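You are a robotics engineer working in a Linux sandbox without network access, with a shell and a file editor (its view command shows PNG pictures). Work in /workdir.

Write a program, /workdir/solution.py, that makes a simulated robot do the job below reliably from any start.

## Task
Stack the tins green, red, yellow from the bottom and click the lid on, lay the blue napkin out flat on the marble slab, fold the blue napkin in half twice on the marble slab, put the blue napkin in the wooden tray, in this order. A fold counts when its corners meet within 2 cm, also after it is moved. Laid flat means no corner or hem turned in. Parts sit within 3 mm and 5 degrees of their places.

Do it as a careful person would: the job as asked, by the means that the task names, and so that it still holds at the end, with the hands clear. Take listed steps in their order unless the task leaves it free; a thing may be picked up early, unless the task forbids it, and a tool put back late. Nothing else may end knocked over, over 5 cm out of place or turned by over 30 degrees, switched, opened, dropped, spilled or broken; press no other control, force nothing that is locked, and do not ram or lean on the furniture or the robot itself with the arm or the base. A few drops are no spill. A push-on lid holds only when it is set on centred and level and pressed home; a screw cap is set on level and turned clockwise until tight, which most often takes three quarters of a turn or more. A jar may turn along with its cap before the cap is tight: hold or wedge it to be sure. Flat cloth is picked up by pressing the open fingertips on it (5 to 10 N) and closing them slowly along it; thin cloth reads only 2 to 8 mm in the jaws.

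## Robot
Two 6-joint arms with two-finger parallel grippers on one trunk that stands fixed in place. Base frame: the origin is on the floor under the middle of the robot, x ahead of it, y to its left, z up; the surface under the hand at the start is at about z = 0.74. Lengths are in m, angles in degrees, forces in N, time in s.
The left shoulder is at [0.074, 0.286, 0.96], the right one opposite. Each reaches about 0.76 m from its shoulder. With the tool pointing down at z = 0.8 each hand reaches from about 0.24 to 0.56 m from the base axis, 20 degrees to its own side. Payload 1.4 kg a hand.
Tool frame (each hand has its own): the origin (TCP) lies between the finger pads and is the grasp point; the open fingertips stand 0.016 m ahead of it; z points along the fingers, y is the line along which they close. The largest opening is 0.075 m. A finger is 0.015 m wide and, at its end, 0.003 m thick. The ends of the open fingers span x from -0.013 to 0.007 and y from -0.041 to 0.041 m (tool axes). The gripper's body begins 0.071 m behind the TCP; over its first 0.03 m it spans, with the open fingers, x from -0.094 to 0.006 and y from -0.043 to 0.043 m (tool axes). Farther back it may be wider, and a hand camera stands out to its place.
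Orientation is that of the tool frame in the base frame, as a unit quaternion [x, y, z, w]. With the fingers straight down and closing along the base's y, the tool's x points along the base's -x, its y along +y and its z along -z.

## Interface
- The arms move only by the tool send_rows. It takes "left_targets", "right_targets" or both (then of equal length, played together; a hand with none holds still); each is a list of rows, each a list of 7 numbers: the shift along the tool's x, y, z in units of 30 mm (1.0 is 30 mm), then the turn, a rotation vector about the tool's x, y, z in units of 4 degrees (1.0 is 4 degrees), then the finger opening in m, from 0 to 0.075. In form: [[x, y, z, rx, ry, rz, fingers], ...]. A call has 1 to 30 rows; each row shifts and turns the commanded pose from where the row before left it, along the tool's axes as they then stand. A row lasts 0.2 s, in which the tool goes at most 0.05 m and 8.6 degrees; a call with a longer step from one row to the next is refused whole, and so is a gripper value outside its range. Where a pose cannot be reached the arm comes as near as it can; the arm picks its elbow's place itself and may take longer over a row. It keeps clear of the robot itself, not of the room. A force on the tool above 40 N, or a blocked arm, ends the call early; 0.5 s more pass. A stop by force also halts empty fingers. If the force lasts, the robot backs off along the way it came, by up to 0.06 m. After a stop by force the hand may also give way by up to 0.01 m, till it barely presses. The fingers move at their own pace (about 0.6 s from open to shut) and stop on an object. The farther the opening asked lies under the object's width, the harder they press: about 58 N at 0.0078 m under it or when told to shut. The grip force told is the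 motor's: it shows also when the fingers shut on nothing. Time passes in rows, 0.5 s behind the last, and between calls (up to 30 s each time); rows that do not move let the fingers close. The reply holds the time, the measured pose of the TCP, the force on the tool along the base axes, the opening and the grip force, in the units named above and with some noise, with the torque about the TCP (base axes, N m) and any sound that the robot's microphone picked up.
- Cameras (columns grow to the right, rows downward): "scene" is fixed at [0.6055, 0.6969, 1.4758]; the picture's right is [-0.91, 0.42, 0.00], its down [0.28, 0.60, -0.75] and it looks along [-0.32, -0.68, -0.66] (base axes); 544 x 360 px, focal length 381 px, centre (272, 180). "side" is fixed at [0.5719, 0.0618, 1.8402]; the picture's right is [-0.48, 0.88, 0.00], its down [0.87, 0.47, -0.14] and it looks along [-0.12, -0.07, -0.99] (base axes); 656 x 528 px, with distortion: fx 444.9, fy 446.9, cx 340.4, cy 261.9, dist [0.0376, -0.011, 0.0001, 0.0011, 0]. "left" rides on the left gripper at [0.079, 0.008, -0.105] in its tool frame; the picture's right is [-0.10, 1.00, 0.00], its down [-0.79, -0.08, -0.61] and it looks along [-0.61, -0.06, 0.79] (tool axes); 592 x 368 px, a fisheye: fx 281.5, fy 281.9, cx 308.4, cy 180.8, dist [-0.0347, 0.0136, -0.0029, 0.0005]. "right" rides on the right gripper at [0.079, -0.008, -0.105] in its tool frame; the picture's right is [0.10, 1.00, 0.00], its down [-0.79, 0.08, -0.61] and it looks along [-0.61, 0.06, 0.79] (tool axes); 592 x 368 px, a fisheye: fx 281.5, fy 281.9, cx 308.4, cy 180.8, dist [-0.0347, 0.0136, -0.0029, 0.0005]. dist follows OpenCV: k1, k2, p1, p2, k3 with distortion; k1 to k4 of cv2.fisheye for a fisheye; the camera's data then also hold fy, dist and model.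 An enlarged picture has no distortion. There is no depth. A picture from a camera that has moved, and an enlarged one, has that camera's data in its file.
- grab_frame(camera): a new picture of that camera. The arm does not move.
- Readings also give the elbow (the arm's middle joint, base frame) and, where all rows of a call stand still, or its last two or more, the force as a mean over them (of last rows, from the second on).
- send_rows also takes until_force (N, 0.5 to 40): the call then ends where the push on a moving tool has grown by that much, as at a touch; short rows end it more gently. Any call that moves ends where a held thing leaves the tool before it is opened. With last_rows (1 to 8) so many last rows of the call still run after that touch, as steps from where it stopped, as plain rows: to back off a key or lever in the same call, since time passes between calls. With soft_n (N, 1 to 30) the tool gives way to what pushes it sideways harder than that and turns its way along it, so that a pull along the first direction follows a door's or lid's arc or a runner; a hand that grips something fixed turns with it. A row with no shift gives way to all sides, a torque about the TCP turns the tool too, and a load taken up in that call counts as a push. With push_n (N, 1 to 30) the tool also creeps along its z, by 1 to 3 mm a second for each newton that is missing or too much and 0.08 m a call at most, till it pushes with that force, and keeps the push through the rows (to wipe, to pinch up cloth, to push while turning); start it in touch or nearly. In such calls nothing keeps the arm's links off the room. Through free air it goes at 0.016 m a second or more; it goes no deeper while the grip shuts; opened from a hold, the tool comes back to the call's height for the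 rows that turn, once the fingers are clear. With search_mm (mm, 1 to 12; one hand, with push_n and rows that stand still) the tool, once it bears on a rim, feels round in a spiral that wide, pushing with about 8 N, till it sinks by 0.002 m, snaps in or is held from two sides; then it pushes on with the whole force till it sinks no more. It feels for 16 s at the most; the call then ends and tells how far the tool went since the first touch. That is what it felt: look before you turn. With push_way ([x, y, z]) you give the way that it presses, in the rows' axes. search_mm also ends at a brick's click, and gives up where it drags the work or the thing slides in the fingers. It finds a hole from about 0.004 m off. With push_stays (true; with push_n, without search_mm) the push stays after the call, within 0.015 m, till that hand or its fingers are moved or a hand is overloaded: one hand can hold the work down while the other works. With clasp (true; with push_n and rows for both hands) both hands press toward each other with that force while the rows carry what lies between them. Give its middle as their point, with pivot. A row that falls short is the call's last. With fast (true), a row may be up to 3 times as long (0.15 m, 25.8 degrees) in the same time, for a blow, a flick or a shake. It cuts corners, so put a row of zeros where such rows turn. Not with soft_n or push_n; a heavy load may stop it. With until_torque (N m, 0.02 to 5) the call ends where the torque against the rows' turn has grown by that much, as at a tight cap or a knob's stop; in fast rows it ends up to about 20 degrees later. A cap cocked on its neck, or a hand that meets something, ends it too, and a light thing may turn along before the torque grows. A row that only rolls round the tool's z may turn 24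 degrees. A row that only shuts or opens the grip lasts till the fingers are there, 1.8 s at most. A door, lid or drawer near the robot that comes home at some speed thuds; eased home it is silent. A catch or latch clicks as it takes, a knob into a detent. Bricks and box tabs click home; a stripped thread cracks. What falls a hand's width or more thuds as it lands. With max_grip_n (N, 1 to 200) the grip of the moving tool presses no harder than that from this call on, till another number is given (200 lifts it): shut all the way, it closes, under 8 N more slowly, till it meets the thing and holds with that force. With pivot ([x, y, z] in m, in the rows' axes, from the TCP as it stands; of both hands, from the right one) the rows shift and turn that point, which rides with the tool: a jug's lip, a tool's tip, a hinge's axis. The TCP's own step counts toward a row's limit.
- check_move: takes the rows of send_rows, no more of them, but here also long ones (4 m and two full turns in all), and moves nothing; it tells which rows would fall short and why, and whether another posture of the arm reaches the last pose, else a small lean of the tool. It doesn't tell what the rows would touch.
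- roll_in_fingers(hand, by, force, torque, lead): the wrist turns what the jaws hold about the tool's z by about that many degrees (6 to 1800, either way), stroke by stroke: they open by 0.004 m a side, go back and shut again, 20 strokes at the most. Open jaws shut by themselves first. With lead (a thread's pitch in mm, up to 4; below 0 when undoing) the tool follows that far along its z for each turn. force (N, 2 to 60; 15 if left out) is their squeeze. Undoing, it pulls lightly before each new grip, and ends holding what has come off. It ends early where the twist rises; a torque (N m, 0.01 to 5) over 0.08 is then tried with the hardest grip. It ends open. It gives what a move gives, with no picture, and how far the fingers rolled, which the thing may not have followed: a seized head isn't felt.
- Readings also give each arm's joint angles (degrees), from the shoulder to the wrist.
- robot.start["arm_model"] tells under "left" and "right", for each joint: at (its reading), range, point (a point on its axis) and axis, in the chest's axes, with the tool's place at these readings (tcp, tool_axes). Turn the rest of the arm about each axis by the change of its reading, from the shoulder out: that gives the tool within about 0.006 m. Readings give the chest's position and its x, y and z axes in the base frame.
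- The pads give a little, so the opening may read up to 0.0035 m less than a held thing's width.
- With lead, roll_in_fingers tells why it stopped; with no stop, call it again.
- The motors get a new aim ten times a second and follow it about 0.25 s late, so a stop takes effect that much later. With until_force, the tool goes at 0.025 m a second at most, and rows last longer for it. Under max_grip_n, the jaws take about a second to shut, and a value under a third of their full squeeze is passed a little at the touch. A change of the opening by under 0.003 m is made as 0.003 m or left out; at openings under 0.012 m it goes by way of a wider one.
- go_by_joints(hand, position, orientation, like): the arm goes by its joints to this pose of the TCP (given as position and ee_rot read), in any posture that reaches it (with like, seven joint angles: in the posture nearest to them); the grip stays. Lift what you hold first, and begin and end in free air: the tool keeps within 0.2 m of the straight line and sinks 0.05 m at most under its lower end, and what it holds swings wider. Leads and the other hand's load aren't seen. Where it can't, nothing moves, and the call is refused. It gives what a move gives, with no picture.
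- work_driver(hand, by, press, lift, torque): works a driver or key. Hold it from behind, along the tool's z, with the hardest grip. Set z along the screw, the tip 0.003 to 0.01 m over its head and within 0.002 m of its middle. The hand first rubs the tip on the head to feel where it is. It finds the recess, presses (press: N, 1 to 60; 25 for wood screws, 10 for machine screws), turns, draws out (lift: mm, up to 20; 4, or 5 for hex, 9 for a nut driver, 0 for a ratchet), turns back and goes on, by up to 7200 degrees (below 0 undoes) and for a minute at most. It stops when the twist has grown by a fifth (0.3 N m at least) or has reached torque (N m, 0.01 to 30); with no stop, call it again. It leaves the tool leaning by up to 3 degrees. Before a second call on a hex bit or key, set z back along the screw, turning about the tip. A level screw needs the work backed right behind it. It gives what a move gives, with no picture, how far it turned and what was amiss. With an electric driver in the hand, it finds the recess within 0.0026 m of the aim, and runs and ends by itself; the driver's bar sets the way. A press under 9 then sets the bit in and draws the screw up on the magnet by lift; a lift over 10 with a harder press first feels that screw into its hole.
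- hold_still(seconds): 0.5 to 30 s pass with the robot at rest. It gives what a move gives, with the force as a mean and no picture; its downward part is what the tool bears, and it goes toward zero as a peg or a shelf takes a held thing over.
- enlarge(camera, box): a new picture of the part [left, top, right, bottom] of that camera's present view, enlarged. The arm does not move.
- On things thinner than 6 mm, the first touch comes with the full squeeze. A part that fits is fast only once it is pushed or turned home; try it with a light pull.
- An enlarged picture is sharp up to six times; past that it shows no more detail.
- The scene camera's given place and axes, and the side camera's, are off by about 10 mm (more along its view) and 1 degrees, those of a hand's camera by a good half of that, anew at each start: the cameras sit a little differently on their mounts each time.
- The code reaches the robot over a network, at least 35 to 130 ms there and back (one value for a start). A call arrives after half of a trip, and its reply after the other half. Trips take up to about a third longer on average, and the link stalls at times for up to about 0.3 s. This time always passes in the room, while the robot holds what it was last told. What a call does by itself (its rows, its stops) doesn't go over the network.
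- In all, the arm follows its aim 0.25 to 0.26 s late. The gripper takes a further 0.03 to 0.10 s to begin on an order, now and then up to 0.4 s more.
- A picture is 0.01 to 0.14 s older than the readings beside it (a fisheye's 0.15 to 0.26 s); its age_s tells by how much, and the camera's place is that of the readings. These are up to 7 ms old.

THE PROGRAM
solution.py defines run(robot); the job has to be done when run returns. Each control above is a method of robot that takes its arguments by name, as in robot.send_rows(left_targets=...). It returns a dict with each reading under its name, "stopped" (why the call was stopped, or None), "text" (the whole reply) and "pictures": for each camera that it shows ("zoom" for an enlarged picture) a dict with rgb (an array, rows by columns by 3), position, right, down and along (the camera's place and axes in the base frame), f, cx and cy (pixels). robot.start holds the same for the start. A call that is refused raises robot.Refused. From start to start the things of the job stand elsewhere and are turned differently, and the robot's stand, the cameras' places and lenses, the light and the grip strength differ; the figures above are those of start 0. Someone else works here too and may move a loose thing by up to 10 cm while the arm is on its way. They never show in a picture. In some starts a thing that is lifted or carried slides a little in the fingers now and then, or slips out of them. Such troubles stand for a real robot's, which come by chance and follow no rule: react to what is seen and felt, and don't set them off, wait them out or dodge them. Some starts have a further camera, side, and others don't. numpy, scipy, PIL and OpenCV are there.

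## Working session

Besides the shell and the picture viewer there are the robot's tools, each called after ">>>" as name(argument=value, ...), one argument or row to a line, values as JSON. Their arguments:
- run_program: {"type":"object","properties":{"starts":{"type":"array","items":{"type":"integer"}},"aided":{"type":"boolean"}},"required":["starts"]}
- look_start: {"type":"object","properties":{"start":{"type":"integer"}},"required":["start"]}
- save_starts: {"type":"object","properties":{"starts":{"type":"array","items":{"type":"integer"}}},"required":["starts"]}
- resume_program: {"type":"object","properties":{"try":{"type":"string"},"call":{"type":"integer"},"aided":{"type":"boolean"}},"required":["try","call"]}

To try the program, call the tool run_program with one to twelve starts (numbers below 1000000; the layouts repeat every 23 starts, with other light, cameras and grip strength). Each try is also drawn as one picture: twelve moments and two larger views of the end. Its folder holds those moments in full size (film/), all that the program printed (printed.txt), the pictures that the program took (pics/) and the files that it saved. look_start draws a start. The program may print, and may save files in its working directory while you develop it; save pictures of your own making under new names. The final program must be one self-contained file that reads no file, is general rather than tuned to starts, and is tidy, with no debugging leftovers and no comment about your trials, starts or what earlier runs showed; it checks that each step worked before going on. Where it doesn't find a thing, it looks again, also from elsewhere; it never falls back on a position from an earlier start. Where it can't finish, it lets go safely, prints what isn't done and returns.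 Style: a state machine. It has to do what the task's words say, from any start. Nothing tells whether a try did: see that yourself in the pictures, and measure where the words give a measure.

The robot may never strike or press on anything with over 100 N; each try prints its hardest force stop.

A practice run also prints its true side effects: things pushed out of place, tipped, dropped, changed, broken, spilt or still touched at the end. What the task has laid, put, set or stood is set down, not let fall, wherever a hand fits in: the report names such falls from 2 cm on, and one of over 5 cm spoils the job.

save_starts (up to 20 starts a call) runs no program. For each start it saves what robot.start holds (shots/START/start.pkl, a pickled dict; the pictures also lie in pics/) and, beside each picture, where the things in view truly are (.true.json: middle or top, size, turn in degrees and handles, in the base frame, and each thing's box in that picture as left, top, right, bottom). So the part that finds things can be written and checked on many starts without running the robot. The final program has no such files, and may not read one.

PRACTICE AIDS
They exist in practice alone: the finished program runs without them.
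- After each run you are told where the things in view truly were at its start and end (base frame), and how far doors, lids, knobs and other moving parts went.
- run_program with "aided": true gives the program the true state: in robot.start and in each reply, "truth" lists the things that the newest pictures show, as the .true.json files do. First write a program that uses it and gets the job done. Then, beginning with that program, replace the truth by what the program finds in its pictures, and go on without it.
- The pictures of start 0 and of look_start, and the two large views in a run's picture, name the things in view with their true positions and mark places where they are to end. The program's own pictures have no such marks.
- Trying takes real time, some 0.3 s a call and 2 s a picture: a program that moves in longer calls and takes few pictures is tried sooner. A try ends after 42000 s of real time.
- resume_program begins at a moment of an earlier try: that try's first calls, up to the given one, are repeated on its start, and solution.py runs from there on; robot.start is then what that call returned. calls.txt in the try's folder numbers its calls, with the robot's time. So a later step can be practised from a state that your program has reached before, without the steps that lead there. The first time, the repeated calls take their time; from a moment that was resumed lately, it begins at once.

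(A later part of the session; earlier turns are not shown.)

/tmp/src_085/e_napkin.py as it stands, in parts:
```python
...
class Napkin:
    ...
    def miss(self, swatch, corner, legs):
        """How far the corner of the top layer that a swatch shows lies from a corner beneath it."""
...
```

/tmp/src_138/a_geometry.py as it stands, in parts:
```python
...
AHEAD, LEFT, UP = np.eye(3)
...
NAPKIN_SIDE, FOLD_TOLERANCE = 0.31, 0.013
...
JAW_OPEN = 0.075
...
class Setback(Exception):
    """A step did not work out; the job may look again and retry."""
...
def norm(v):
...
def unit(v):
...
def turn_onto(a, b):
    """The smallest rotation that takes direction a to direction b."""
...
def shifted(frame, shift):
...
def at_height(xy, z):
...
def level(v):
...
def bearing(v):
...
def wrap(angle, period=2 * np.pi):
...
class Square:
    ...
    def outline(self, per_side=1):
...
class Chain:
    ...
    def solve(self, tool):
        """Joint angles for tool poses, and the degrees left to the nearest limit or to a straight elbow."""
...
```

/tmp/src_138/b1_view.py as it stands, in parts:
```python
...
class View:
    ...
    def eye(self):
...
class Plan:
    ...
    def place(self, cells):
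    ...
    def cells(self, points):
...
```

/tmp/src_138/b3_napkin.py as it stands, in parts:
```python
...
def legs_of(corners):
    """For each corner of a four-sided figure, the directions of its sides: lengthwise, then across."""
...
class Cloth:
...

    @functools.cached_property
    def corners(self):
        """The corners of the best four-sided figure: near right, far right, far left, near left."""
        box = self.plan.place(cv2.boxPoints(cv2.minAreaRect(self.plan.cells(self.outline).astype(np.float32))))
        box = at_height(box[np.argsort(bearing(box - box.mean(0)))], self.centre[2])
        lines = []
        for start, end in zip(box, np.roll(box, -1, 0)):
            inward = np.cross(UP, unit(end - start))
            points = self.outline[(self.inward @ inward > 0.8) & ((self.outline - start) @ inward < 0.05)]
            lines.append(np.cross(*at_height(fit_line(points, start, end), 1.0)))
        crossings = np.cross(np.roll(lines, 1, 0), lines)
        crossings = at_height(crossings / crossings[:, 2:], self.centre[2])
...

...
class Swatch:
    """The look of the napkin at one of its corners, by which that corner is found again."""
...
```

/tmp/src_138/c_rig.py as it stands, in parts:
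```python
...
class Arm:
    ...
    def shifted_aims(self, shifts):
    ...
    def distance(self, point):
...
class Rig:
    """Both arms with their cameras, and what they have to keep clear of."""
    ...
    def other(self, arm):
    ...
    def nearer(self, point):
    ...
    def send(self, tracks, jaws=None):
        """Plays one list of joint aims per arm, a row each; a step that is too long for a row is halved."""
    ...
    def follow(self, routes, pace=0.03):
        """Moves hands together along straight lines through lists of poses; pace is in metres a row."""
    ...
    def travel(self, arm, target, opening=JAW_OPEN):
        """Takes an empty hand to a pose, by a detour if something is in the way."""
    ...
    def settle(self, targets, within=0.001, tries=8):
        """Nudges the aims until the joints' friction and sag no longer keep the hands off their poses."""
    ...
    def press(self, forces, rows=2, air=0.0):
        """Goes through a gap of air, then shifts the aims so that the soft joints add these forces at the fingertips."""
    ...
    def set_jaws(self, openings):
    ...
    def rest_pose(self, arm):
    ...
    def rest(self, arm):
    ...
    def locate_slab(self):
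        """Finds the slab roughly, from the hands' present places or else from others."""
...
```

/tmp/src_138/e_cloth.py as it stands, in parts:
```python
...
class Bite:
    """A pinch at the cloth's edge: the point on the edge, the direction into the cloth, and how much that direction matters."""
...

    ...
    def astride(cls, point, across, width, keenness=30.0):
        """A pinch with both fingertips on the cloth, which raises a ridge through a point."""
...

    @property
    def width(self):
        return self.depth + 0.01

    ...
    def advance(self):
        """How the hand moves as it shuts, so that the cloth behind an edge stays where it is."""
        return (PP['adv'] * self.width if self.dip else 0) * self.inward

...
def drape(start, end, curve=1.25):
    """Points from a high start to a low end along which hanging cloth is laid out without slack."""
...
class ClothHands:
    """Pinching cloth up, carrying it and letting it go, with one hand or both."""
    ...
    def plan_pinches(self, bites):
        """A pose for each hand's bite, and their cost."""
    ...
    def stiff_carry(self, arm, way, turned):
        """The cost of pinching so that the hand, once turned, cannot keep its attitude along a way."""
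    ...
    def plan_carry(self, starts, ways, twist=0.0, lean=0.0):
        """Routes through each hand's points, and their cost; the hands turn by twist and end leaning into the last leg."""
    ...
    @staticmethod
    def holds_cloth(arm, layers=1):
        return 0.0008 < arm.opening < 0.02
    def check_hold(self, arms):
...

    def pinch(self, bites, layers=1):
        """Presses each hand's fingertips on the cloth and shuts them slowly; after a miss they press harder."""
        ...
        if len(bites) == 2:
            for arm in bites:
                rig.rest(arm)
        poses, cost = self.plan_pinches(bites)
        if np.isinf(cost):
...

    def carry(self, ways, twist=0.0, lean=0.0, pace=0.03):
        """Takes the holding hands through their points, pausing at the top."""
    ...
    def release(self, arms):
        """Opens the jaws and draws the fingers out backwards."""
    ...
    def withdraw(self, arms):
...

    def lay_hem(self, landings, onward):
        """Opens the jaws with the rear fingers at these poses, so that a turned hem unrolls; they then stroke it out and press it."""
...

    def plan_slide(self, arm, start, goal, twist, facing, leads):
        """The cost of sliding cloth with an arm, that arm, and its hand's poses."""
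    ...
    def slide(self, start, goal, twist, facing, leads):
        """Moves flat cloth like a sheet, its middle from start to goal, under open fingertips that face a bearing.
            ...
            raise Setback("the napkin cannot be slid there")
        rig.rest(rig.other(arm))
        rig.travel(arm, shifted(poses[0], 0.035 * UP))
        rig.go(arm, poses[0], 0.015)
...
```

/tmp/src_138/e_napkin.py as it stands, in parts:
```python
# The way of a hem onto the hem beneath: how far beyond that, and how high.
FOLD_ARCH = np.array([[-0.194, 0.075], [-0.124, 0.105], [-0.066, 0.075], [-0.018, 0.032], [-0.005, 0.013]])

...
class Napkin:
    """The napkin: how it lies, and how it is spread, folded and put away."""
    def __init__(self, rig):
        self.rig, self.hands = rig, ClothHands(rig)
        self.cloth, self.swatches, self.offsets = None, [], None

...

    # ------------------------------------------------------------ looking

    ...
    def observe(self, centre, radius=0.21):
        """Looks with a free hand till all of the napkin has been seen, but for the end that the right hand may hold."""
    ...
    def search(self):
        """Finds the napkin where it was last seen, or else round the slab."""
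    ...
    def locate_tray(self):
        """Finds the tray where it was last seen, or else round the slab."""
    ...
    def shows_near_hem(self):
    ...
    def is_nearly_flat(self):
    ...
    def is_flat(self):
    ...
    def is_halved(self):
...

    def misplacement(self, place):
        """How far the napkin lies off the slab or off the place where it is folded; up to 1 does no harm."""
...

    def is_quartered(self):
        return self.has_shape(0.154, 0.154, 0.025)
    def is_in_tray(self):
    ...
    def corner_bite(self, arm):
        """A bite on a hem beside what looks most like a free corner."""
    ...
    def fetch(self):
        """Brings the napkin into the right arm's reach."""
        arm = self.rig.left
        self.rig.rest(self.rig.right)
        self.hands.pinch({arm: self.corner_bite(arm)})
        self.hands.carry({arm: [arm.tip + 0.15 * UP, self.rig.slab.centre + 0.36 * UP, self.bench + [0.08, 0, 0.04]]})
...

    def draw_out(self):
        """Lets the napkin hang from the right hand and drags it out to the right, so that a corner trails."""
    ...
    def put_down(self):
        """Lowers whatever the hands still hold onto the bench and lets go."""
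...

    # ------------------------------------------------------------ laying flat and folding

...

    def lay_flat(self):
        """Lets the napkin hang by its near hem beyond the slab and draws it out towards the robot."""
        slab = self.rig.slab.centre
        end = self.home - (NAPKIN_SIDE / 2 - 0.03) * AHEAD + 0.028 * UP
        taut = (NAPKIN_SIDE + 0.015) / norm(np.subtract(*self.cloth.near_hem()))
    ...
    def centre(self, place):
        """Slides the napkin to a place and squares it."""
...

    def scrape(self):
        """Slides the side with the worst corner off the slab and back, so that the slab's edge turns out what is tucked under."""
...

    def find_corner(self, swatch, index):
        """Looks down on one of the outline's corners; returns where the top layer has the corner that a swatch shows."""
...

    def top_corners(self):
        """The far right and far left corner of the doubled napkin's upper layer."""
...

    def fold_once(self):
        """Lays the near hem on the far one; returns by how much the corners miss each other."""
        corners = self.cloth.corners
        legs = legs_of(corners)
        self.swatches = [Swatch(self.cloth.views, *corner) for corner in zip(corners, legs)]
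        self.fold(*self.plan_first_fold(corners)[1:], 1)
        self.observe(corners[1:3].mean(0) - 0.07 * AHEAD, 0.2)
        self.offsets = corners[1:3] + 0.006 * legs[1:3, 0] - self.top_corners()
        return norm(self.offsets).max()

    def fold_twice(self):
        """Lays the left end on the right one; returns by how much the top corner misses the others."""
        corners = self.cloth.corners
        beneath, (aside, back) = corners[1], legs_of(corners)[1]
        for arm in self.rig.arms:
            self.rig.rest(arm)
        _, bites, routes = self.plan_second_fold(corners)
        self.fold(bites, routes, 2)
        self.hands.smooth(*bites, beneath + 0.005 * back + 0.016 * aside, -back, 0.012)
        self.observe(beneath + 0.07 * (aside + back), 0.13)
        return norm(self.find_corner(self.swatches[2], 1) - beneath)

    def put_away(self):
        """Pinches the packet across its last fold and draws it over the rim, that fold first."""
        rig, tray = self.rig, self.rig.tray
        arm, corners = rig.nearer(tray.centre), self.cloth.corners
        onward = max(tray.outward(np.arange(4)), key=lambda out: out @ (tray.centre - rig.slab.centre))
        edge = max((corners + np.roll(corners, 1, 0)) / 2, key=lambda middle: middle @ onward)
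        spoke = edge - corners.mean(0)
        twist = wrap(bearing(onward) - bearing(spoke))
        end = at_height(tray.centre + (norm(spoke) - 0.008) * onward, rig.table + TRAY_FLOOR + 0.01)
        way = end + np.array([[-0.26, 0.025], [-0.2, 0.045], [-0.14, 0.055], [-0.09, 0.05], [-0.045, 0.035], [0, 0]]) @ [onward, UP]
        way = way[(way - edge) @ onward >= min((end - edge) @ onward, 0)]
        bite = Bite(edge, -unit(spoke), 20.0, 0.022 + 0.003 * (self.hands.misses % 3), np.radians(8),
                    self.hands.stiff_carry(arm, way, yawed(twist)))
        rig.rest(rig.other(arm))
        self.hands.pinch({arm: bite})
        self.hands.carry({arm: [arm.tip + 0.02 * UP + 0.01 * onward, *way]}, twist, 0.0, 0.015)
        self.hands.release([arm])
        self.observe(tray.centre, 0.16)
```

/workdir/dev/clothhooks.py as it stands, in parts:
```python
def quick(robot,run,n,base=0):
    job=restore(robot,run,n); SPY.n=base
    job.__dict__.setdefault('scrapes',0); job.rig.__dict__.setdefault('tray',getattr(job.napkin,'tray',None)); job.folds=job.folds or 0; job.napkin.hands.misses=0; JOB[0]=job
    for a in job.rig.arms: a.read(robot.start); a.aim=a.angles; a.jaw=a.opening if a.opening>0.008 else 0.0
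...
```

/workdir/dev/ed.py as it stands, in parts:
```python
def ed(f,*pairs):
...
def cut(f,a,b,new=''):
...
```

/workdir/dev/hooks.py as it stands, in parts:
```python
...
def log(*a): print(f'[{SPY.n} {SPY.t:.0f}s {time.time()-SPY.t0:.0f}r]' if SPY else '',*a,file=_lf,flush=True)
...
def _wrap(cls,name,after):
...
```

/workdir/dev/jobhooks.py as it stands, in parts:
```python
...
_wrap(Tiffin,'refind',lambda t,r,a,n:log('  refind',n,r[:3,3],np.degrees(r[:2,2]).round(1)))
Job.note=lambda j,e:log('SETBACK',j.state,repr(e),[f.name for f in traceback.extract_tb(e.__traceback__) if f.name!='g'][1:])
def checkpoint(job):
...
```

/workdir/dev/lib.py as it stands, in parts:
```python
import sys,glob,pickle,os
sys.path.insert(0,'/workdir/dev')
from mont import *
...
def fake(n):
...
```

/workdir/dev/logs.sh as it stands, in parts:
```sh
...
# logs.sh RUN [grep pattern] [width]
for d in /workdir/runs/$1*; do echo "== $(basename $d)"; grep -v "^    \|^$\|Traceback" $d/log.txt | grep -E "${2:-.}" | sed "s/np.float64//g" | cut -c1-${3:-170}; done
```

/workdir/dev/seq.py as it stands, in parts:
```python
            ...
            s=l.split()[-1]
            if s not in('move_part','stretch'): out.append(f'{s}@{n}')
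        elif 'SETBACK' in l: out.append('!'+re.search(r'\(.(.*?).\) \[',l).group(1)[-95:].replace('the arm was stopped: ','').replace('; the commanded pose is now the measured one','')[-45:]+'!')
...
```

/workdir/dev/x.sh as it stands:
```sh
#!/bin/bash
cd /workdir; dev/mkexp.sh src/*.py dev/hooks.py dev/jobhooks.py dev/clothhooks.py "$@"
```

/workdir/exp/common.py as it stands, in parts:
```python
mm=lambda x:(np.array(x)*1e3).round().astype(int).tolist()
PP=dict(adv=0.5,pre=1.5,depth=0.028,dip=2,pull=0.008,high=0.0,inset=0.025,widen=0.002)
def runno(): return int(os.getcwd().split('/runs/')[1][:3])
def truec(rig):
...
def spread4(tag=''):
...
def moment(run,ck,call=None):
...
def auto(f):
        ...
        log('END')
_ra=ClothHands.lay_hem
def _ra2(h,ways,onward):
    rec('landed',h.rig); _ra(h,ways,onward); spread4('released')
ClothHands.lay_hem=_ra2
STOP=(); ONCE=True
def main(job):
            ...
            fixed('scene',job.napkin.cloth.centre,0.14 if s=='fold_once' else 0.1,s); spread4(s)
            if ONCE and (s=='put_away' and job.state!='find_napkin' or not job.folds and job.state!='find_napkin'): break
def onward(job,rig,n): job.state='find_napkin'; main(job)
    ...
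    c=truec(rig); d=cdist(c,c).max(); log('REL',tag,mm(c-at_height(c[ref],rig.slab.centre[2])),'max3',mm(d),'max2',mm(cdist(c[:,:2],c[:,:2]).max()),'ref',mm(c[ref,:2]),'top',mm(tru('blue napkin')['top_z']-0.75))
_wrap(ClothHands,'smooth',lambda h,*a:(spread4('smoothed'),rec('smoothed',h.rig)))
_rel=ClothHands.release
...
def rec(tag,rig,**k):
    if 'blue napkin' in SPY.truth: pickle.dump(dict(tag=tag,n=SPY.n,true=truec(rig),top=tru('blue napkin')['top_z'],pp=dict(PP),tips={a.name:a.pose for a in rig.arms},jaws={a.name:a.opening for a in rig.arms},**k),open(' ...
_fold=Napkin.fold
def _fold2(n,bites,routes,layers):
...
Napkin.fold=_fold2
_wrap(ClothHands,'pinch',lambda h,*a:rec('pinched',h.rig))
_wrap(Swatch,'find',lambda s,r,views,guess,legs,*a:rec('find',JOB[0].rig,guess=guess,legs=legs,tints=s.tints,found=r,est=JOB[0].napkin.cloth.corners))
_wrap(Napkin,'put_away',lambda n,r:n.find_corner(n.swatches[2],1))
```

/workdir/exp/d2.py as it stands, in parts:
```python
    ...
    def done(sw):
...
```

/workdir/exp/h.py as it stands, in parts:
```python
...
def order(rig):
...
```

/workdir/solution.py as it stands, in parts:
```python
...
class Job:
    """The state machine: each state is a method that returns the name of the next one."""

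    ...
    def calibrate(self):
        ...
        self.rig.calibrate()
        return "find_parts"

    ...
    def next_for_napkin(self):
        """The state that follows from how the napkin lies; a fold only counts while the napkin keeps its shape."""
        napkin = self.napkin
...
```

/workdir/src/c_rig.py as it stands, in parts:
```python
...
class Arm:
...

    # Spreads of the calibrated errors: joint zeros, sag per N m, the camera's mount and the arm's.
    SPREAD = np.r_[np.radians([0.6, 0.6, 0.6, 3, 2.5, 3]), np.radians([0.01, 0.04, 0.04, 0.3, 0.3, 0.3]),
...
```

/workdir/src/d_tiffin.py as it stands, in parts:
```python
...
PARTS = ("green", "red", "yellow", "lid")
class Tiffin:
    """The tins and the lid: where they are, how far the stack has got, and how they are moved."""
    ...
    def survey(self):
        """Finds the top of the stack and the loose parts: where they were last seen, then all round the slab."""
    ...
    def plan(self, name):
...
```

```bash
cd /workdir && cp -r src /tmp/src_139 && cat > /tmp/e1.py <<'EOF'
import sys; sys.path.insert(0,'/workdir/dev')
from ed import *
f='src/e_cloth.py'
ed(f,"return (PP['adv'] * self.width if self.dip else 0) * self.inward","return (self.width / 2 if self.dip else 0) * self.inward",
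 "def holds_cloth(arm, layers=1):","def holds_cloth(arm):")
cut(f,"    def pinch(self, bites, layers=1):","    def carry(self, ways",'''    def touch(self, bites, force):
        """Presses each hand's fingertips on the cloth at its bite."""
        rig = self.rig
        for arm in bites:
            rig.rest(rig.other(arm)) if rig.other(arm) not in self.holders else None
        poses, cost = self.plan_pinches(bites)
        if np.isinf(cost):
            raise Setback("the napkin cannot be reached there")
        for arm, target in poses.items():
            rig.travel(arm, shifted(target, 0.035 * UP - 0.025 * target[:3, 2]), bites[arm].width)
        over = {arm: shifted(target, 0.007 * UP) for arm, target in poses.items()}
        rig.follow({arm: [shifted(target, 0.025 * UP), target] for arm, target in over.items()}, 0.015)
        rig.settle(over, 0.0012, 3)
        rig.press(dict.fromkeys(bites, -force * UP), 2, 0.006)

    def pinch(self, bites):
        """Shuts the fingertips slowly along the cloth; after a miss they press harder."""
        rig = self.rig
        self.touch(bites, 6 + 2 * (self.misses % 3))
        self.holders += bites
        rig.press({arm: 1.5 * unit(bite.advance) for arm, bite in bites.items()}, 1)
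        shut = np.r_[np.linspace(0, 0.65, 7)[1:], 1]
        try:
            rig.send({arm: arm.shifted_aims(shut[:, None] * bite.advance) for arm, bite in bites.items()},
                     {arm: (1 - shut) * bite.width for arm, bite in bites.items()})
        except Setback:
            rig.set_jaws(dict.fromkeys(bites, 0.0))
        self.misses = 0 if all(map(self.holds_cloth, bites)) else self.misses + 1
        if self.misses:
            self.release(bites)
            raise Setback("the cloth did not come up between the fingers")

    def sweep(self, arm, spot, outward):
        """Pins the cloth at a spot with one fingertip while the other, a little higher, brushes outward over it."""
        bite = Bite(spot, -outward, 10.0, 0.004, np.radians(-4))
        openings = np.linspace(bite.width, JAW_OPEN, 10)[1:]
        self.touch({arm: bite}, 4)
        self.rig.send({arm: arm.shifted_aims(0.6 * (openings - bite.width)[:, None] * outward)}, {arm: openings})
        self.withdraw([arm])

''')
ed(f,'''        for arm in bites:
            rig.rest(rig.other(arm)) if rig.other(arm) not in self.holders else None
''','''        for other in map(rig.other, reversed(bites)):
            if other not in self.holders:
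                rig.rest(other)
''')
cut(f,"    def lay_hem(self, landings","    def plan_slide",'''    def lay_hem(self, arm, landing, onward):
        """Opens the jaws with the rear finger at a pose, so that a turned hem unrolls; they then stroke it out and press it."""
        openings = np.array([0, 0, 0.016, 0.032, 0.048, 0.042, 0.036, 0.03, 0.024])
        ahead = landing[:3, 1] * np.sign(landing[:3, 1] @ onward)
        shifts = np.c_[openings / 2, np.maximum.accumulate(openings) - openings] @ [ahead, onward]
        self.holders = []
        self.rig.send({arm: arm.solve(shifted(landing, shifts))[0] + arm.aim - arm.angles}, {arm: openings})
        self.rig.press({arm: -5 * UP}, 2, 0.008)
        self.withdraw([arm])

''')
f='src/e_napkin.py'
cut(f,"    @property\n    def home","    # ------------------------------------------------------------ looking",'''    @functools.cached_property
    def lane(self):
        """Where the middle of the doubled napkin belongs: easy to lay out and to fold again."""
        x, y, z = self.rig.slab.centre
        return np.array([np.clip(0.37, x - 0.09, x), y, z])

''')
ed(f,"self.cloth, self.swatches, self.offsets = None, [], None","self.cloth, self.swatches = None, []",
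"end = self.home - (NAPKIN","end = slab - (NAPKIN")
cut(f,"    def misplacement","    def is_quartered",'''    def overhang(self):
        return self.rig.slab.beyond(self.cloth.outline).max()

''')
cut(f,"    def scrape(self):","    def find_corner",'''    def worst_flaw(self):
        """Where the napkin falls shortest of its square: that spot of the outline, the side's outward direction, and by how much."""
        cloth = self.cloth
        sides = np.roll(cloth.box, -1, 0) - cloth.box
        border = cloth.box[:, None] + np.linspace(0.02, 0.98, 25)[:, None] * sides[:, None]
        gaps = cloth.gaps(border.reshape(-1, 3)).reshape(4, -1) + np.maximum(0.305 - np.roll(norm(sides), 1), 0)[:, None]
        side = (gaps.max(1) + 2 * gaps.mean(1) + self.rig.random.normal([0, 0.002, -0.004, 0], 0.002)).argmax()
        spot = cloth.outline[norm(cloth.outline - border[side, gaps[side].argmax()]).argmin()]
        return spot, unit(np.cross(sides[side], UP)), gaps[side].max()

    def scrape(self):
        """Slides the worst side off a free edge of the slab and back, so that the edge turns out what is tucked under."""
        slab, (_, side, gap) = self.rig.slab, self.worst_flaw()
        outward = max(slab.outward([0, 2, 3]), key=lambda way: way @ (side + 0.3 * AHEAD))
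        twist = wrap(bearing(outward) - bearing(side))
        beyond = slab.centre + min(0.065 + max(1.7 * gap, 0.04), 0.17) * outward - 0.025 * abs(twist) * LEFT
        self.hands.slide(self.cloth.corners.mean(0), beyond, twist, bearing(side), [0, 0.05, -0.05, 0.1, -0.1])
        self.hands.slide(beyond, slab.centre, 0.0, bearing(slab.centre - beyond), [0.1, 0.05, 0, -0.05, -0.1])
        self.observe(slab.centre, 0.23)

    def sweep(self):
        """Brushes outward over the worst flaw, to turn out what lies folded on top."""
        spot, _, gap = self.worst_flaw()
        inward = unit(self.cloth.inward[norm(self.cloth.outline - spot) < 0.015].sum(0))
        self.hands.sweep(self.rig.nearer(spot), spot + min(gap + 0.025, 0.055) * inward, -inward)
        self.observe(self.cloth.centre, 0.23)

    # ------------------------------------------------------------ folding

''')
ed(f,"# ------------------------------------------------------------ laying flat and folding","# ------------------------------------------------------------ laying flat")
cut(f,"    def top_corners","    def put_away",'''    def fold_once(self):
        """Lifts the napkin by its middle line and lays the hanging halves out together; returns by how much their corners miss."""
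        rig, hands, corners = self.rig, self.hands, self.cloth.corners
        self.swatches = [Swatch(self.cloth.views, *corner) for corner in zip(corners, legs_of(corners))]
        middle, along = corners.mean(0), unit(corners[2:].sum(0) - corners[:2].sum(0))
        sides = {rig.left: 0.139 * LEFT, rig.right: -0.139 * LEFT}
        top = self.lane + [0.19, 0, 0.16]
        rise = np.array([at_height(0.6 * middle + 0.4 * top, top[2] - 0.01), top])
        descent = drape(top - 0.02 * UP, self.lane + [-0.06, 0, 0.015], 1.1)
        hands.pinch({arm: Bite.astride(middle + 0.97 * side[1] * along, np.cross(along, UP), 0.042) for arm, side in sides.items()})
        hands.carry({arm: [arm.tip + 0.05 * UP, *rise + side] for arm, side in sides.items()}, np.pi / 2 - bearing(along))
        hands.carry({arm: descent + side for arm, side in sides.items()}, 0.0, 0.9)
        hands.release(sides)
        self.observe(self.lane, 0.2)
        return max(norm(self.find_corner(self.swatches[index], index) - self.cloth.corners[index]) for index in (1, 2))

    def plan_second_fold(self, arm, corners):
        """Cost, bite and route by which an arm takes the left end of the doubled napkin over to the right one."""
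        hands, depth = self.hands, 0.032
        start, end = 0.55 * corners[2] + 0.45 * corners[3], 0.58 * corners[1] + 0.42 * corners[0]
        onward = unit(end - start)
        way = end + (FOLD_ARCH - [depth, 0]) @ [onward, UP]
        bite = Bite(start, onward, 20.0, depth, np.radians((5, 8, 3)[hands.misses % 3]), hands.stiff_carry(arm, way[[1, 4]], np.eye(3)))
        poses, cost = hands.plan_pinches({arm: bite})
        routes, strain = hands.plan_carry(poses, {arm: [bite.middle + 0.025 * onward + 0.035 * UP, *way]})
        return cost + 5 * strain, arm, bite, routes[arm][:-1]

    def fold_twice(self):
        """Lays the left end on the right one; returns by how much the top corner misses the others."""
        rig, corners = self.rig, self.cloth.corners
        for arm in rig.arms:
            rig.rest(arm)
        _, arm, bite, route = min((self.plan_second_fold(arm, corners) for arm in rig.arms), key=lambda plan: plan[0])
        self.hands.pinch({arm: bite})
        rig.follow({arm: route}, 0.02)
        self.hands.check_hold([arm])
        self.hands.lay_hem(arm, route[-1], bite.inward)
        self.observe(corners[1] + 0.07 * legs_of(corners)[1].sum(0), 0.13)
        return norm(self.find_corner(self.swatches[3], 1) - corners[1])

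''')
ed(f,"FOLD_ARCH = np.array([[-0.194, 0.075], [-0.124, 0.105], [-0.066, 0.075], [-0.018, 0.032], [-0.005, 0.013]])",
"FOLD_ARCH = np.array([[-0.194, 0.075], [-0.124, 0.105], [-0.066, 0.075], [-0.018, 0.038], [-0.005, 0.019], [0.007, 0.019], [0.031, 0.024]])",
"        self.rig.rest(self.rig.right)\n        self.hands.pinch({arm: self.corner_bite(arm)})","        self.hands.pinch({arm: self.corner_bite(arm)})",
"        rig.rest(rig.other(arm))\n        self.hands.pinch({arm: bite})","        self.hands.pinch({arm: bite})")
ed(f,'''        arm = self.rig.left
        self.hands.pinch''','''        arm = self.rig.left
        self.rig.rest(self.rig.right)
        self.hands.pinch''')
f='src/b3_napkin.py'
ed(f,'''    @functools.cached_property
    def corners(self):
        """The corners of the best four-sided figure: near right, far right, far left, near left."""
        box = self.plan.place(cv2.boxPoints(cv2.minAreaRect(self.plan.cells(self.outline).astype(np.float32))))
        box = at_height(box[np.argsort(bearing(box - box.mean(0)))], self.centre[2])
        lines = []
        for start, end in zip(box, np.roll(box, -1, 0)):''','''    @functools.cached_property
    def box(self):
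        """The corners of the smallest rectangle round the outline: near right, far right, far left, near left."""
        box = self.plan.place(cv2.boxPoints(cv2.minAreaRect(self.plan.cells(self.outline).astype(np.float32))))
        return at_height(box[np.argsort(bearing(box - box.mean(0)))], self.centre[2])

    @functools.cached_property
    def corners(self):
        """The corners of the best four-sided figure, in the same order."""
        lines = []
        for start, end in zip(self.box, np.roll(self.box, -1, 0)):''')
EOF
python3 /tmp/e1.py && cat > dev/t_lane.py <<'EOF'
from lib import *
import time
for s in map(int,sys.argv[1:]):
    rig,T=fake(s); n=Napkin(rig); h=n.hands
    for a in rig.arms: a.angles=a.aim=a.solve(rig.rest_pose(a))[0]
    sl=rig.slab.centre; sides={rig.left:0.139*LEFT,rig.right:-0.139*LEFT}
    poses,pc=h.plan_pinches({a:Bite.astride(sl+0.97*sd,AHEAD,0.042) for a,sd in sides.items()})
    d=lambda p:f"{np.degrees(bearing(-(turn_onto(p[:3, 2], -UP) @ p[:3, 0]))):.0f}/{p[:3,2].round(1)}"
    print(s,sl[:2],'pinch',round(pc,1),[d(p) for p in poses.values()])
    for dx in (0.03,0,-0.045,-0.09):
        lane=sl+dx*AHEAD
        if not 0.3<lane[0]<0.47: continue
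        top=lane+[0.19,0,0.16]; rise=np.array([at_height(0.6*sl+0.4*top,top[2]-0.01),top]); de=drape(top-0.02*UP,lane+[-0.06,0,0.015],1.1)
        r,c1=h.plan_carry(poses,{a:[poses[a][:3,3]+0.05*UP,*rise+sd] for a,sd in sides.items()})
        r2,c2=h.plan_carry({a:q[-1] for a,q in r.items()},{a:de+sd for a,sd in sides.items()},0,0.9)
        wr=[int(np.degrees(np.abs(np.arcsin(q[:,1,1])).max())) for q in r2.values()]
        strip=lane+np.array([[-1,-2,0],[1,-2,0],[1,2,0],[-1,2,0]])*NAPKIN_SIDE/4
        f2=[round(n.plan_second_fold(a,strip)[0],1) for a in rig.arms]
        print('   lane',round(lane[0],3),'rise',round(c1,2),'down',round(c2,2),'wring',wr,[q[-1,:3,2].round(1) for q in r2.values()],'fold2',f2,flush=True)
EOF
cd dev; (python3 t_lane.py 0 1 4 5 7 9 > /tmp/a.txt 2>&1 &) ; python3 t_lane.py 15 11 13 16 17 18 > /tmp/b.txt 2>&1; sleep 20; cat /tmp/a.txt /tmp/b.txt | sed 's/np.float64//g; s/array//g'
```

```text
0 [ 0.46 -0.06] pinch 0.1 ['-90/[ 0.  0. -1.]', '90/[ 0.   0.1 -1. ]']
   lane 0.46 rise 2.44 down 2.89 wring [0, 9] [([ 0.6,  0.2, -0.8]), ([ 0.8,  0.2, -0.6])] fold2 [(3.8), (1.8)]
   lane 0.415 rise 1.86 down 2.43 wring [9, 5] [([ 0.8,  0.2, -0.6]), ([ 0.6,  0.2, -0.8])] fold2 [(2.4), (1.6)]
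   lane 0.37 rise 1.33 down 2.5 wring [12, 0] [([ 0.6,  0. , -0.8]), ([ 0.4,  0.2, -0.9])] fold2 [(2.7), (1.6)]
1 [ 0.41 -0.01] pinch 0.1 ['-90/[ 0.  0. -1.]', '90/[ 0.   0.1 -1. ]']
   lane 0.44 rise 1.81 down 2.86 wring [0, 9] [([ 0.6,  0.2, -0.8]), ([ 0.7,  0.4, -0.6])] fold2 [(2.0), (2.5)]
   lane 0.41 rise 1.8 down 2.71 wring [5, 12] [([ 0.6,  0.2, -0.8]), ([ 0.5,  0.3, -0.8])] fold2 [(1.9), (2.2)]
   lane 0.365 rise 1.36 down 2.46 wring [12, 0] [([ 0.6,  0.2, -0.8]), ([ 0.4,  0.2, -0.9])] fold2 [(1.7), (2.4)]
   lane 0.32 rise 1.0 down 2.85 wring [0, 6] [([ 0.2,  0.1, -1. ]), ([ 0.2,  0. , -1. ])] fold2 [(2.7), (4.2)]
4 [0.36 0.14] pinch 0.2 ['-90/[-0.   0.2 -1. ]', '90/[ 0.   0.2 -1. ]']
   lane 0.39 rise 1.3 down 2.21 wring [14, 5] [([ 0.4,  0.2, -0.9]), ([ 0.6,  0.3, -0.7])] fold2 [(0.8), (inf)]
   lane 0.36 rise 1.28 down 2.11 wring [14, 10] [([ 0.4,  0.2, -0.9]), ([ 0.4,  0.5, -0.8])] fold2 [(0.9), (inf)]
   lane 0.315 rise 1.03 down 2.68 wring [6, 5] [([ 0.2,  0.2, -1. ]), ([ 0.2,  0.3, -0.9])] fold2 [(1.0), (20.7)]
5 [0.41 0.19] pinch 0.1 ['90/[ 0.  0. -1.]', '90/[ 0.   0.1 -1. ]']
   lane 0.44 rise 2.19 down 2.97 wring [23, 0] [([ 0.5,  0.3, -0.8]), ([ 0.7,  0.4, -0.6])] fold2 [(0.7), (inf)]
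   lane 0.41 rise 2.2 down 3.22 wring [11, 5] [([ 0.5,  0.5, -0.7]), ([ 0.6,  0.2, -0.8])] fold2 [(0.7), (inf)]
   lane 0.365 rise 1.67 down 3.47 wring [6, 18] [([ 0.3,  0.5, -0.8]), ([ 0.5,  0.5, -0.7])] fold2 [(0.8), (inf)]
   lane 0.32 rise 1.3 down 4.19 wring [6, 6] [([ 0.1,  0.5, -0.9]), ([ 0.2,  0.1, -1. ])] fold2 [(1.0), (inf)]
7 [0.46 0.29] pinch 0.7 ['90/[ 0.  0. -1.]', '90/[ 0.   0.6 -0.8]']
   lane 0.46 rise 3.0 down 3.32 wring [7, 4] [([ 0.5,  0.6, -0.6]), ([ 0.6,  0.7, -0.5])] fold2 [(0.6), (inf)]
   lane 0.415 rise 2.22 down 3.93 wring [12, 9] [([ 0.4,  0.6, -0.7]), ([ 0.4,  0.7, -0.5])] fold2 [(1.1), (inf)]
   lane 0.37 rise 1.48 down 3.87 wring [14, 18] [([ 0.3,  0.5, -0.8]), ([ 0.5,  0.5, -0.7])] fold2 [(1.6), (inf)]
9 [ 0.36 -0.06] pinch 0.1 ['-90/[ 0.  0. -1.]', '90/[ 0.   0.1 -1. ]']
   lane 0.39 rise 1.41 down 3.04 wring [25, 0] [([ 0.4, -0.2, -0.9]), ([ 0.4,  0.2, -0.9])] fold2 [(2.8), (1.8)]
   lane 0.36 rise 1.4 down 3.05 wring [27, 0] [([ 0.1, -0.2, -1. ]), ([ 0.4,  0.2, -0.9])] fold2 [(2.7), (1.9)]
   lane 0.315 rise 1.11 down 3.63 wring [0, 15] [([ 0.2,  0.1, -1. ]), ([ 0. ,  0.2, -1. ])] fold2 [(3.3), (2.0)]
15 [0.41 0.29] pinch 0.3 ['90/[ 0.  0. -1.]', '90/[ 0.   0.5 -0.9]']
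   lane 0.44 rise 2.44 down 4.21 wring [5, 26] [([ 0.5,  0.5, -0.7]), ([ 0.5,  0.7, -0.6])] fold2 [(0.5), (inf)]
   lane 0.41 rise 2.17 down 2.92 wring [12, 9] [([ 0.4,  0.5, -0.7]), ([ 0.4,  0.8, -0.5])] fold2 [(0.6), (inf)]
   lane 0.365 rise 1.61 down 2.9 wring [14, 12] [([ 0.3,  0.5, -0.8]), ([ 0.3,  0.7, -0.6])] fold2 [(0.8), (inf)]
   lane 0.32 rise 1.16 down 3.63 wring [6, 14] [([ 0.1,  0.5, -0.9]), ([ 0.1,  0.8, -0.6])] fold2 [(1.0), (inf)]
11 [0.36 0.24] pinch 0.1 ['90/[ 0.  0. -1.]', '90/[ 0.   0.2 -1. ]']
   lane 0.39 rise 1.76 down 4.06 wring [0, 43] [([ 0.4,  0.2, -0.9]), ([ 0.4,  0.6, -0.7])] fold2 [(0.7), (inf)]
   lane 0.36 rise 1.61 down 2.88 wring [6, 12] [([ 0.2,  0.2, -0.9]), ([ 0.3,  0.7, -0.6])] fold2 [(0.8), (inf)]
   lane 0.315 rise 1.37 down 4.29 wring [6, 5] [([ 0.1,  0.5, -0.9]), ([ 0.2,  0.3, -0.9])] fold2 [(0.9), (inf)]
13 [0.46 0.04] pinch 0.1 ['-90/[-0.  -0.1 -1. ]', '90/[ 0.  0. -1.]']
   lane 0.46 rise 2.41 down 2.81 wring [10, 4] [([ 0.8,  0.1, -0.6]), ([ 0.8,  0.2, -0.6])] fold2 [(1.7), (7.1)]
   lane 0.415 rise 1.83 down 2.29 wring [5, 5] [([ 0.6,  0.1, -0.8]), ([ 0.6,  0.1, -0.8])] fold2 [(1.4), (4.2)]
   lane 0.37 rise 1.32 down 2.32 wring [6, 6] [([ 0.4, -0.1, -0.9]), ([ 0.4,  0.3, -0.9])] fold2 [(1.4), (3.3)]
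16 [ 0.51 -0.01] pinch 0.1 ['-90/[ 0.  0. -1.]', '90/[ 0.  0. -1.]']
   lane 0.465 rise 2.71 down 6.61 wring [41, 26] [([ 0.7,  0.3, -0.6]), ([ 0.8,  0.1, -0.6])] fold2 [(2.0), (3.1)]
   lane 0.42 rise 1.98 down 2.43 wring [6, 5] [([ 0.8,  0.1, -0.6]), ([ 0.6,  0.1, -0.8])] fold2 [(2.1), (2.9)]
17 [ 0.51 -0.11] pinch 0.2 ['-90/[ 0.  -0.3 -1. ]', '90/[ 0.  0. -1.]']
   lane 0.465 rise 2.43 down 3.22 wring [11, 0] [([ 0.8,  0.2, -0.6]), ([ 0.6,  0.1, -0.8])] fold2 [(7.8), (1.3)]
   lane 0.42 rise 1.82 down 3.02 wring [21, 11] [([ 0.6, -0. , -0.8]), ([ 0.6, -0.2, -0.8])] fold2 [(6.4), (1.7)]
18 [0.36 0.04] pinch 0.1 ['-90/[ 0.  -0.1 -1. ]', '90/[ 0.  0. -1.]']
   lane 0.39 rise 1.43 down 2.47 wring [14, 5] [([ 0.3, -0.4, -0.8]), ([ 0.6,  0.1, -0.8])] fold2 [(1.4), (3.4)]
   lane 0.36 rise 1.38 down 2.75 wring [15, 0] [([ 0.1, -0.4, -0.9]), ([ 0.4,  0.1, -0.9])] fold2 [(1.3), (3.3)]
   lane 0.315 rise 1.11 down 3.1 wring [6, 6] [([ 0.2,  0.2, -1. ]), ([ 0.2,  0.2, -0.9])] fold2 [(1.3), (8.3)]
```

```bash
cd /workdir/dev; sed -i 's/for dx in (0.03,0,-0.045,-0.09):/for dx,lean in ((n.lane[0]-sl[0],0.5),(n.lane[0]-sl[0]+0.03,0.5)):/; s/},0,0.9)/},0,lean)/' t_lane.py; (python3 t_lane.py 0 1 4 5 7 9 > /tmp/a.txt 2>&1 &) ; python3 t_lane.py 15 11 13 16 17 18 > /tmp/b.txt 2>&1; sleep 10; cat /tmp/a.txt /tmp/b.txt | sed 's/np.float64//g; s/array//g' | cut -c1-110
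```

```text
0 [ 0.46 -0.06] pinch 0.1 ['-90/[ 0.  0. -1.]', '90/[ 0.   0.1 -1. ]']
   lane 0.37 rise 1.33 down 1.53 wring [6, 0] [([ 0.5,  0. , -0.9]), ([ 0.5,  0.2, -0.9])] fold2 [(2.7), (1.6)
   lane 0.4 rise 1.71 down 1.49 wring [11, 8] [([ 0.6,  0.2, -0.7]), ([ 0.5,  0.2, -0.8])] fold2 [(2.4), (1.6)
1 [ 0.41 -0.01] pinch 0.1 ['-90/[ 0.  0. -1.]', '90/[ 0.   0.1 -1. ]']
   lane 0.37 rise 1.22 down 1.59 wring [6, 0] [([ 0.5,  0.2, -0.9]), ([ 0.5,  0.2, -0.9])] fold2 [(1.8), (2.3)
   lane 0.4 rise 1.69 down 1.83 wring [13, 8] [([ 0.6,  0.3, -0.7]), ([ 0.5,  0.4, -0.8])] fold2 [(1.9), (2.2)
4 [0.36 0.14] pinch 0.2 ['-90/[-0.   0.2 -1. ]', '90/[ 0.   0.2 -1. ]']
   lane 0.36 rise 1.28 down 1.2 wring [8, 6] [([ 0.3,  0.2, -0.9]), ([ 0.4,  0.4, -0.8])] fold2 [(0.9), (inf)]
   lane 0.39 rise 1.3 down 1.27 wring [8, 4] [([ 0.5,  0.2, -0.8]), ([ 0.5,  0.3, -0.8])] fold2 [(0.8), (inf)]
5 [0.41 0.19] pinch 0.1 ['90/[ 0.  0. -1.]', '90/[ 0.   0.1 -1. ]']
   lane 0.37 rise 1.45 down 2.19 wring [6, 9] [([ 0.2,  0.5, -0.9]), ([ 0.5,  0.4, -0.8])] fold2 [(0.8), (inf)
   lane 0.4 rise 2.06 down 2.13 wring [12, 5] [([ 0.4,  0.5, -0.8]), ([ 0.6,  0.2, -0.7])] fold2 [(0.7), (inf)
7 [0.46 0.29] pinch 0.7 ['90/[ 0.  0. -1.]', '90/[ 0.   0.6 -0.8]']
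   lane 0.37 rise 1.48 down 2.36 wring [13, 7] [([ 0.3,  0.5, -0.8]), ([ 0.4,  0.6, -0.7])] fold2 [(1.6), (inf
   lane 0.4 rise 1.97 down 3.08 wring [13, 6] [([ 0.3,  0.6, -0.8]), ([ 0.5,  0.6, -0.6])] fold2 [(1.0), (inf)
9 [ 0.36 -0.06] pinch 0.1 ['-90/[ 0.  0. -1.]', '90/[ 0.   0.1 -1. ]']
   lane 0.36 rise 1.4 down 1.84 wring [15, 0] [([-0. , -0.3, -1. ]), ([ 0.5,  0.1, -0.9])] fold2 [(2.7), (1.9)
   lane 0.39 rise 1.41 down 1.8 wring [15, 0] [([ 0.2, -0.3, -0.9]), ([ 0.5,  0.2, -0.9])] fold2 [(2.8), (1.8)
15 [0.41 0.29] pinch 0.3 ['90/[ 0.  0. -1.]', '90/[ 0.   0.5 -0.9]']
   lane 0.37 rise 1.47 down 1.99 wring [13, 6] [([ 0.3,  0.5, -0.8]), ([ 0.3,  0.7, -0.7])] fold2 [(0.7), (inf
   lane 0.4 rise 2.08 down 1.93 wring [13, 5] [([ 0.3,  0.5, -0.8]), ([ 0.5,  0.7, -0.6])] fold2 [(0.6), (inf)
11 [0.36 0.24] pinch 0.1 ['90/[ 0.  0. -1.]', '90/[ 0.   0.2 -1. ]']
   lane 0.36 rise 1.61 down 1.63 wring [6, 4] [([ 0.1,  0.2, -1. ]), ([ 0.4,  0.5, -0.8])] fold2 [(0.8), (inf)
   lane 0.39 rise 1.76 down 1.5 wring [6, 15] [([ 0.3,  0.2, -0.9]), ([ 0.5,  0.5, -0.7])] fold2 [(0.7), (inf)
13 [0.46 0.04] pinch 0.1 ['-90/[-0.  -0.1 -1. ]', '90/[ 0.  0. -1.]']
   lane 0.37 rise 1.32 down 1.34 wring [6, 0] [([ 0.5, -0.1, -0.9]), ([ 0.5,  0.3, -0.8])] fold2 [(1.4), (3.3)
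   lane 0.4 rise 1.71 down 1.54 wring [14, 0] [([ 0.5, -0. , -0.9]), ([ 0.5,  0.1, -0.9])] fold2 [(1.4), (3.6)
16 [ 0.51 -0.01] pinch 0.1 ['-90/[ 0.  0. -1.]', '90/[ 0.  0. -1.]']
   lane 0.42 rise 1.98 down 1.48 wring [6, 0] [([ 0.7,  0.1, -0.7]), ([ 0.7,  0.1, -0.7])] fold2 [(2.1), (2.9)
   lane 0.45 rise 2.39 down 1.93 wring [17, 8] [([ 0.7,  0.1, -0.7]), ([ 0.6,  0.1, -0.8])] fold2 [(2.0), (2.6
17 [ 0.51 -0.11] pinch 0.2 ['-90/[ 0.  -0.3 -1. ]', '90/[ 0.  0. -1.]']
   lane 0.42 rise 1.82 down 2.01 wring [11, 18] [([ 0.7, -0.1, -0.7]), ([ 0.5, -0. , -0.9])] fold2 [(6.4), (1.
   lane 0.45 rise 2.09 down 2.67 wring [0, 24] [([ 0.7, -0. , -0.7]), ([ 0.7, -0.2, -0.7])] fold2 [(7.1), (1.3
18 [0.36 0.04] pinch 0.1 ['-90/[ 0.  -0.1 -1. ]', '90/[ 0.  0. -1.]']
   lane 0.36 rise 1.38 down 1.61 wring [15, 0] [([-0. , -0.2, -1. ]), ([ 0.5,  0.1, -0.9])] fold2 [(1.3), (3.3
   lane 0.39 rise 1.43 down 1.5 wring [15, 0] [([ 0.2, -0.3, -0.9]), ([ 0.5,  0.1, -0.9])] fold2 [(1.4), (3.4)
```

```bash
cd /workdir && cat > src/f_job.py <<'EOF'


# ---------------------------------------------------------------- the job

class Job:
    """The state machine: each state is a method that returns the name of the next one."""

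    AFTER_SETBACK = {"calibrate": "calibrate", "find_parts": "find_parts", "move_part": "find_parts"}
    PATIENCE = {"calibrate": 4, "find_parts": 10, "fold_once": 8, "finish": 3}
    REMEDIES = ("scrape", "sweep", "scrape", "sweep", "scrape")

    def __init__(self, robot):
        self.rig = Rig(robot)
        self.tiffin, self.napkin = Tiffin(self.rig), Napkin(self.rig)
        self.state, self.visits = "calibrate", collections.Counter()
        self.folds, self.layings, self.remedies = 0, 0, 0

    def calibrate(self):
        self.rig.locate_slab()
        self.rig.calibrate()
        return "find_parts"

    def find_parts(self):
        if self.tiffin.next is None:
            return "find_napkin"
        self.tiffin.survey()
        return "move_part"

    def move_part(self):
        self.tiffin.move_next()
        return "move_part" if self.tiffin.next else "find_napkin"

    def find_napkin(self):
        self.napkin.search()
        return self.next_for_napkin()

    def next_for_napkin(self):
        """The state that follows from how the napkin lies; a fold only counts while the napkin keeps its shape."""
        napkin = self.napkin
        if self.folds == 2 and napkin.is_quartered():
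            napkin.locate_tray()
            return "finish" if napkin.is_in_tray() else "put_away"
        if self.folds == 1 and napkin.is_halved():
            return "fold_twice" if napkin.lies_at(napkin.lane) else "centre"
        self.folds = 0
        if napkin.is_flat():
            return "fold_once" if napkin.lies_at(self.rig.slab.centre) else "centre"
        if napkin.is_nearly_flat() and self.remedies < len(self.REMEDIES):
            self.remedies += 1
            return self.REMEDIES[self.remedies - 1]
        if napkin.shows_near_hem() and self.layings < 2:
            return "lay_flat"
        return "draw_out" if self.rig.right.distance(napkin.cloth.outline).min() < 0.62 else "fetch"

    def fetch(self):
        self.napkin.fetch()
        return "find_napkin"

    def draw_out(self):
        self.layings, self.remedies = 0, 0
        self.napkin.draw_out()
        return "stretch"

    def stretch(self):
        self.napkin.stretch()
        return self.next_for_napkin()

    def lay_flat(self):
        self.layings, self.remedies = self.layings + 1, 0
        self.napkin.lay_flat()
        return self.next_for_napkin()

    def scrape(self):
        self.napkin.scrape()
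        return self.next_for_napkin()

    def sweep(self):
        self.napkin.sweep()
        return self.next_for_napkin()

    def centre(self):
        self.napkin.centre(self.napkin.lane if self.folds else self.rig.slab.centre)
        return self.next_for_napkin()

    def fold_once(self):
        self.folds = 1 if self.napkin.fold_once() <= FOLD_TOLERANCE else 0
        return self.next_for_napkin()

    def fold_twice(self):
        self.folds = 2 if self.napkin.fold_twice() <= FOLD_TOLERANCE else 0
        return self.next_for_napkin()

    def put_away(self):
        self.napkin.put_away()
        return self.next_for_napkin()

    def finish(self):
        for arm in self.rig.arms:
            self.rig.rest(arm)
        return "done"

    def step(self):
        """Runs one state; after a setback the hands put down what they hold, and the robot looks again."""
        try:
            self.state = getattr(self, self.state)()
        except (Setback, self.rig.robot.Refused) as setback:
            self.report(setback)
            self.state = self.AFTER_SETBACK.get(self.state, "find_napkin")
            with contextlib.suppress(Setback, self.rig.robot.Refused):
                self.tiffin.put_back()
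                self.napkin.put_down()

    def report(self, setback):
        print(f"Setback in {self.state}: {setback}")

    def left_to_do(self):
        stacking = ["click the lid on" if name == "lid" else f"stack the {name} tin" for name in PARTS[len(self.tiffin.stack):]]
        folding = ["lay the napkin flat and fold it", "fold the napkin a second time", "put the napkin in the tray"]
        return stacking + folding[self.folds:]

    def run(self):
        while self.state != "done" and self.visits[self.state] < self.PATIENCE.get(self.state, 30):
            self.visits[self.state] += 1
            self.step()
        if self.state == "done":
            print("The job is done.")
            return
        with contextlib.suppress(Setback, self.rig.robot.Refused):
            self.finish()
        print("Not done: " + "; ".join(self.left_to_do()) + ".")


def run(robot):
    Job(robot).run()
EOF
cat > /tmp/e2.py <<'EOF'
import sys; sys.path.insert(0,'/workdir/dev')
from ed import *
ed('src/e_napkin.py',"np.clip(0.37, x - 0.09, x)","np.clip(0.385, x - 0.09, x + 0.02)","sides.items()}, 0.0, 0.9)","sides.items()}, 0.0, 0.6)",
'''    def overhang(self):
        return self.rig.slab.beyond(self.cloth.outline).max()
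''','''    def lies_at(self, place):
        """Whether the napkin is wholly on the slab, and about at a place."""
        return self.rig.slab.beyond(self.cloth.outline).max() < 0.004 and norm(level(self.cloth.centre - place)) < 0.05
''')
ed('dev/jobhooks.py',"Job.note=","Job.report=")
ed('dev/clothhooks.py',"job.__dict__.setdefault('scrapes',0);","job.__dict__.setdefault('layings',1); job.__dict__.setdefault('remedies',0); job.napkin.__dict__.pop('lane',None);")
cut('exp/common.py',"PP=dict","def runno")
cut('exp/common.py',"_ra=ClothHands.lay_hem","STOP=()",'''_ra=ClothHands.lay_hem
def _ra2(h,*a):
    rec('landed',h.rig); _ra(h,*a); rec('laid',h.rig); spread4('released')
ClothHands.lay_hem=_ra2
''')
cut('exp/common.py',"_wrap(ClothHands,'smooth'","_rel=")
cut('exp/common.py',"_fold=Napkin.fold","_wrap(ClothHands,'pinch'",'''def _around(name):
    f=getattr(Napkin,name)
    def g(n):
        rec('before '+name,n.rig,est=n.cloth.corners); r=f(n); rec('after '+name,n.rig,est=n.cloth.corners,box=n.cloth.box,r=r); log('  RESULT',name,r and round(r*1e3)); return r
    setattr(Napkin,name,g)
for _n in('fold_once','fold_twice','put_away'): _around(_n)
_wrap(Napkin,'worst_flaw',lambda n,r:log('  flaw',mm(r[0]-n.cloth.centre)[:2],r[1].round(1)[:2],mm(r[2])))
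''')
ed('exp/common.py',"pp=dict(PP),","","n.swatches[2],1)","n.swatches[3],1)")
EOF
python3 /tmp/e2.py; cat > exp/k.py <<'EOF'
FOLD_TOLERANCE=np.inf
moment('099_start15',295)
auto(onward)
EOF
dev/x.sh exp/common.py exp/k.py
```

```text
(no output)
```

>>> resume_program(
  try="099_start15",
  call=295,
  aided=true,
)

```text
start 15: the program ran to its end; ended at 528 s after 77 calls; force stops 0; side effects: none; picture: runs/140_start15/film.png
truly, at the start (base frame, m): green tiffin tin middle [0.295, 0.54, 0.763], turned -90.0 degrees; red tiffin tin middle [0.307, 0.056, 0.763], turned -113.0 degrees; yellow tiffin tin middle [0.277, 0.66, 0.763], turned 119.0 degrees; tiffin lid middle [0.272, -0.083, 0.754], turned 131.0 degrees; blue napkin middle [0.556, 0.024, 0.76], its own corners [[0.559, 0.053, 0.741], [0.631, -0.002, 0.742], [0.59, 0.061, 0.778], [0.464, 0.024, 0.741]], 21% lying open; marble slab top [0.41, 0.29, 0.75], turned -90.0 degrees; lunch tray top [0.468, 0.6, 0.745], turned -89.0 degrees; wooden tray middle [0.468, 0.6, 0.751], turned -89.0 degrees
truly, at the end (base frame, m): green tiffin tin middle [0.295, 0.54, 0.763], turned -90.0 degrees; red tiffin tin middle [0.295, 0.541, 0.803], turned -43.0 degrees; yellow tiffin tin middle [0.295, 0.542, 0.843], turned 121.0 degrees; tiffin lid middle [0.295, 0.542, 0.874], turned -148.0 degrees; blue napkin middle [0.457, 0.609, 0.75], its own corners [[0.512, 0.534, 0.752], [0.513, 0.528, 0.753], [0.523, 0.518, 0.747], [0.518, 0.519, 0.746]], 26% lying open; marble slab top [0.41, 0.29, 0.75], turned -90.0 degrees; lunch tray top [0.468, 0.6, 0.745], turned -89.0 degrees
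```

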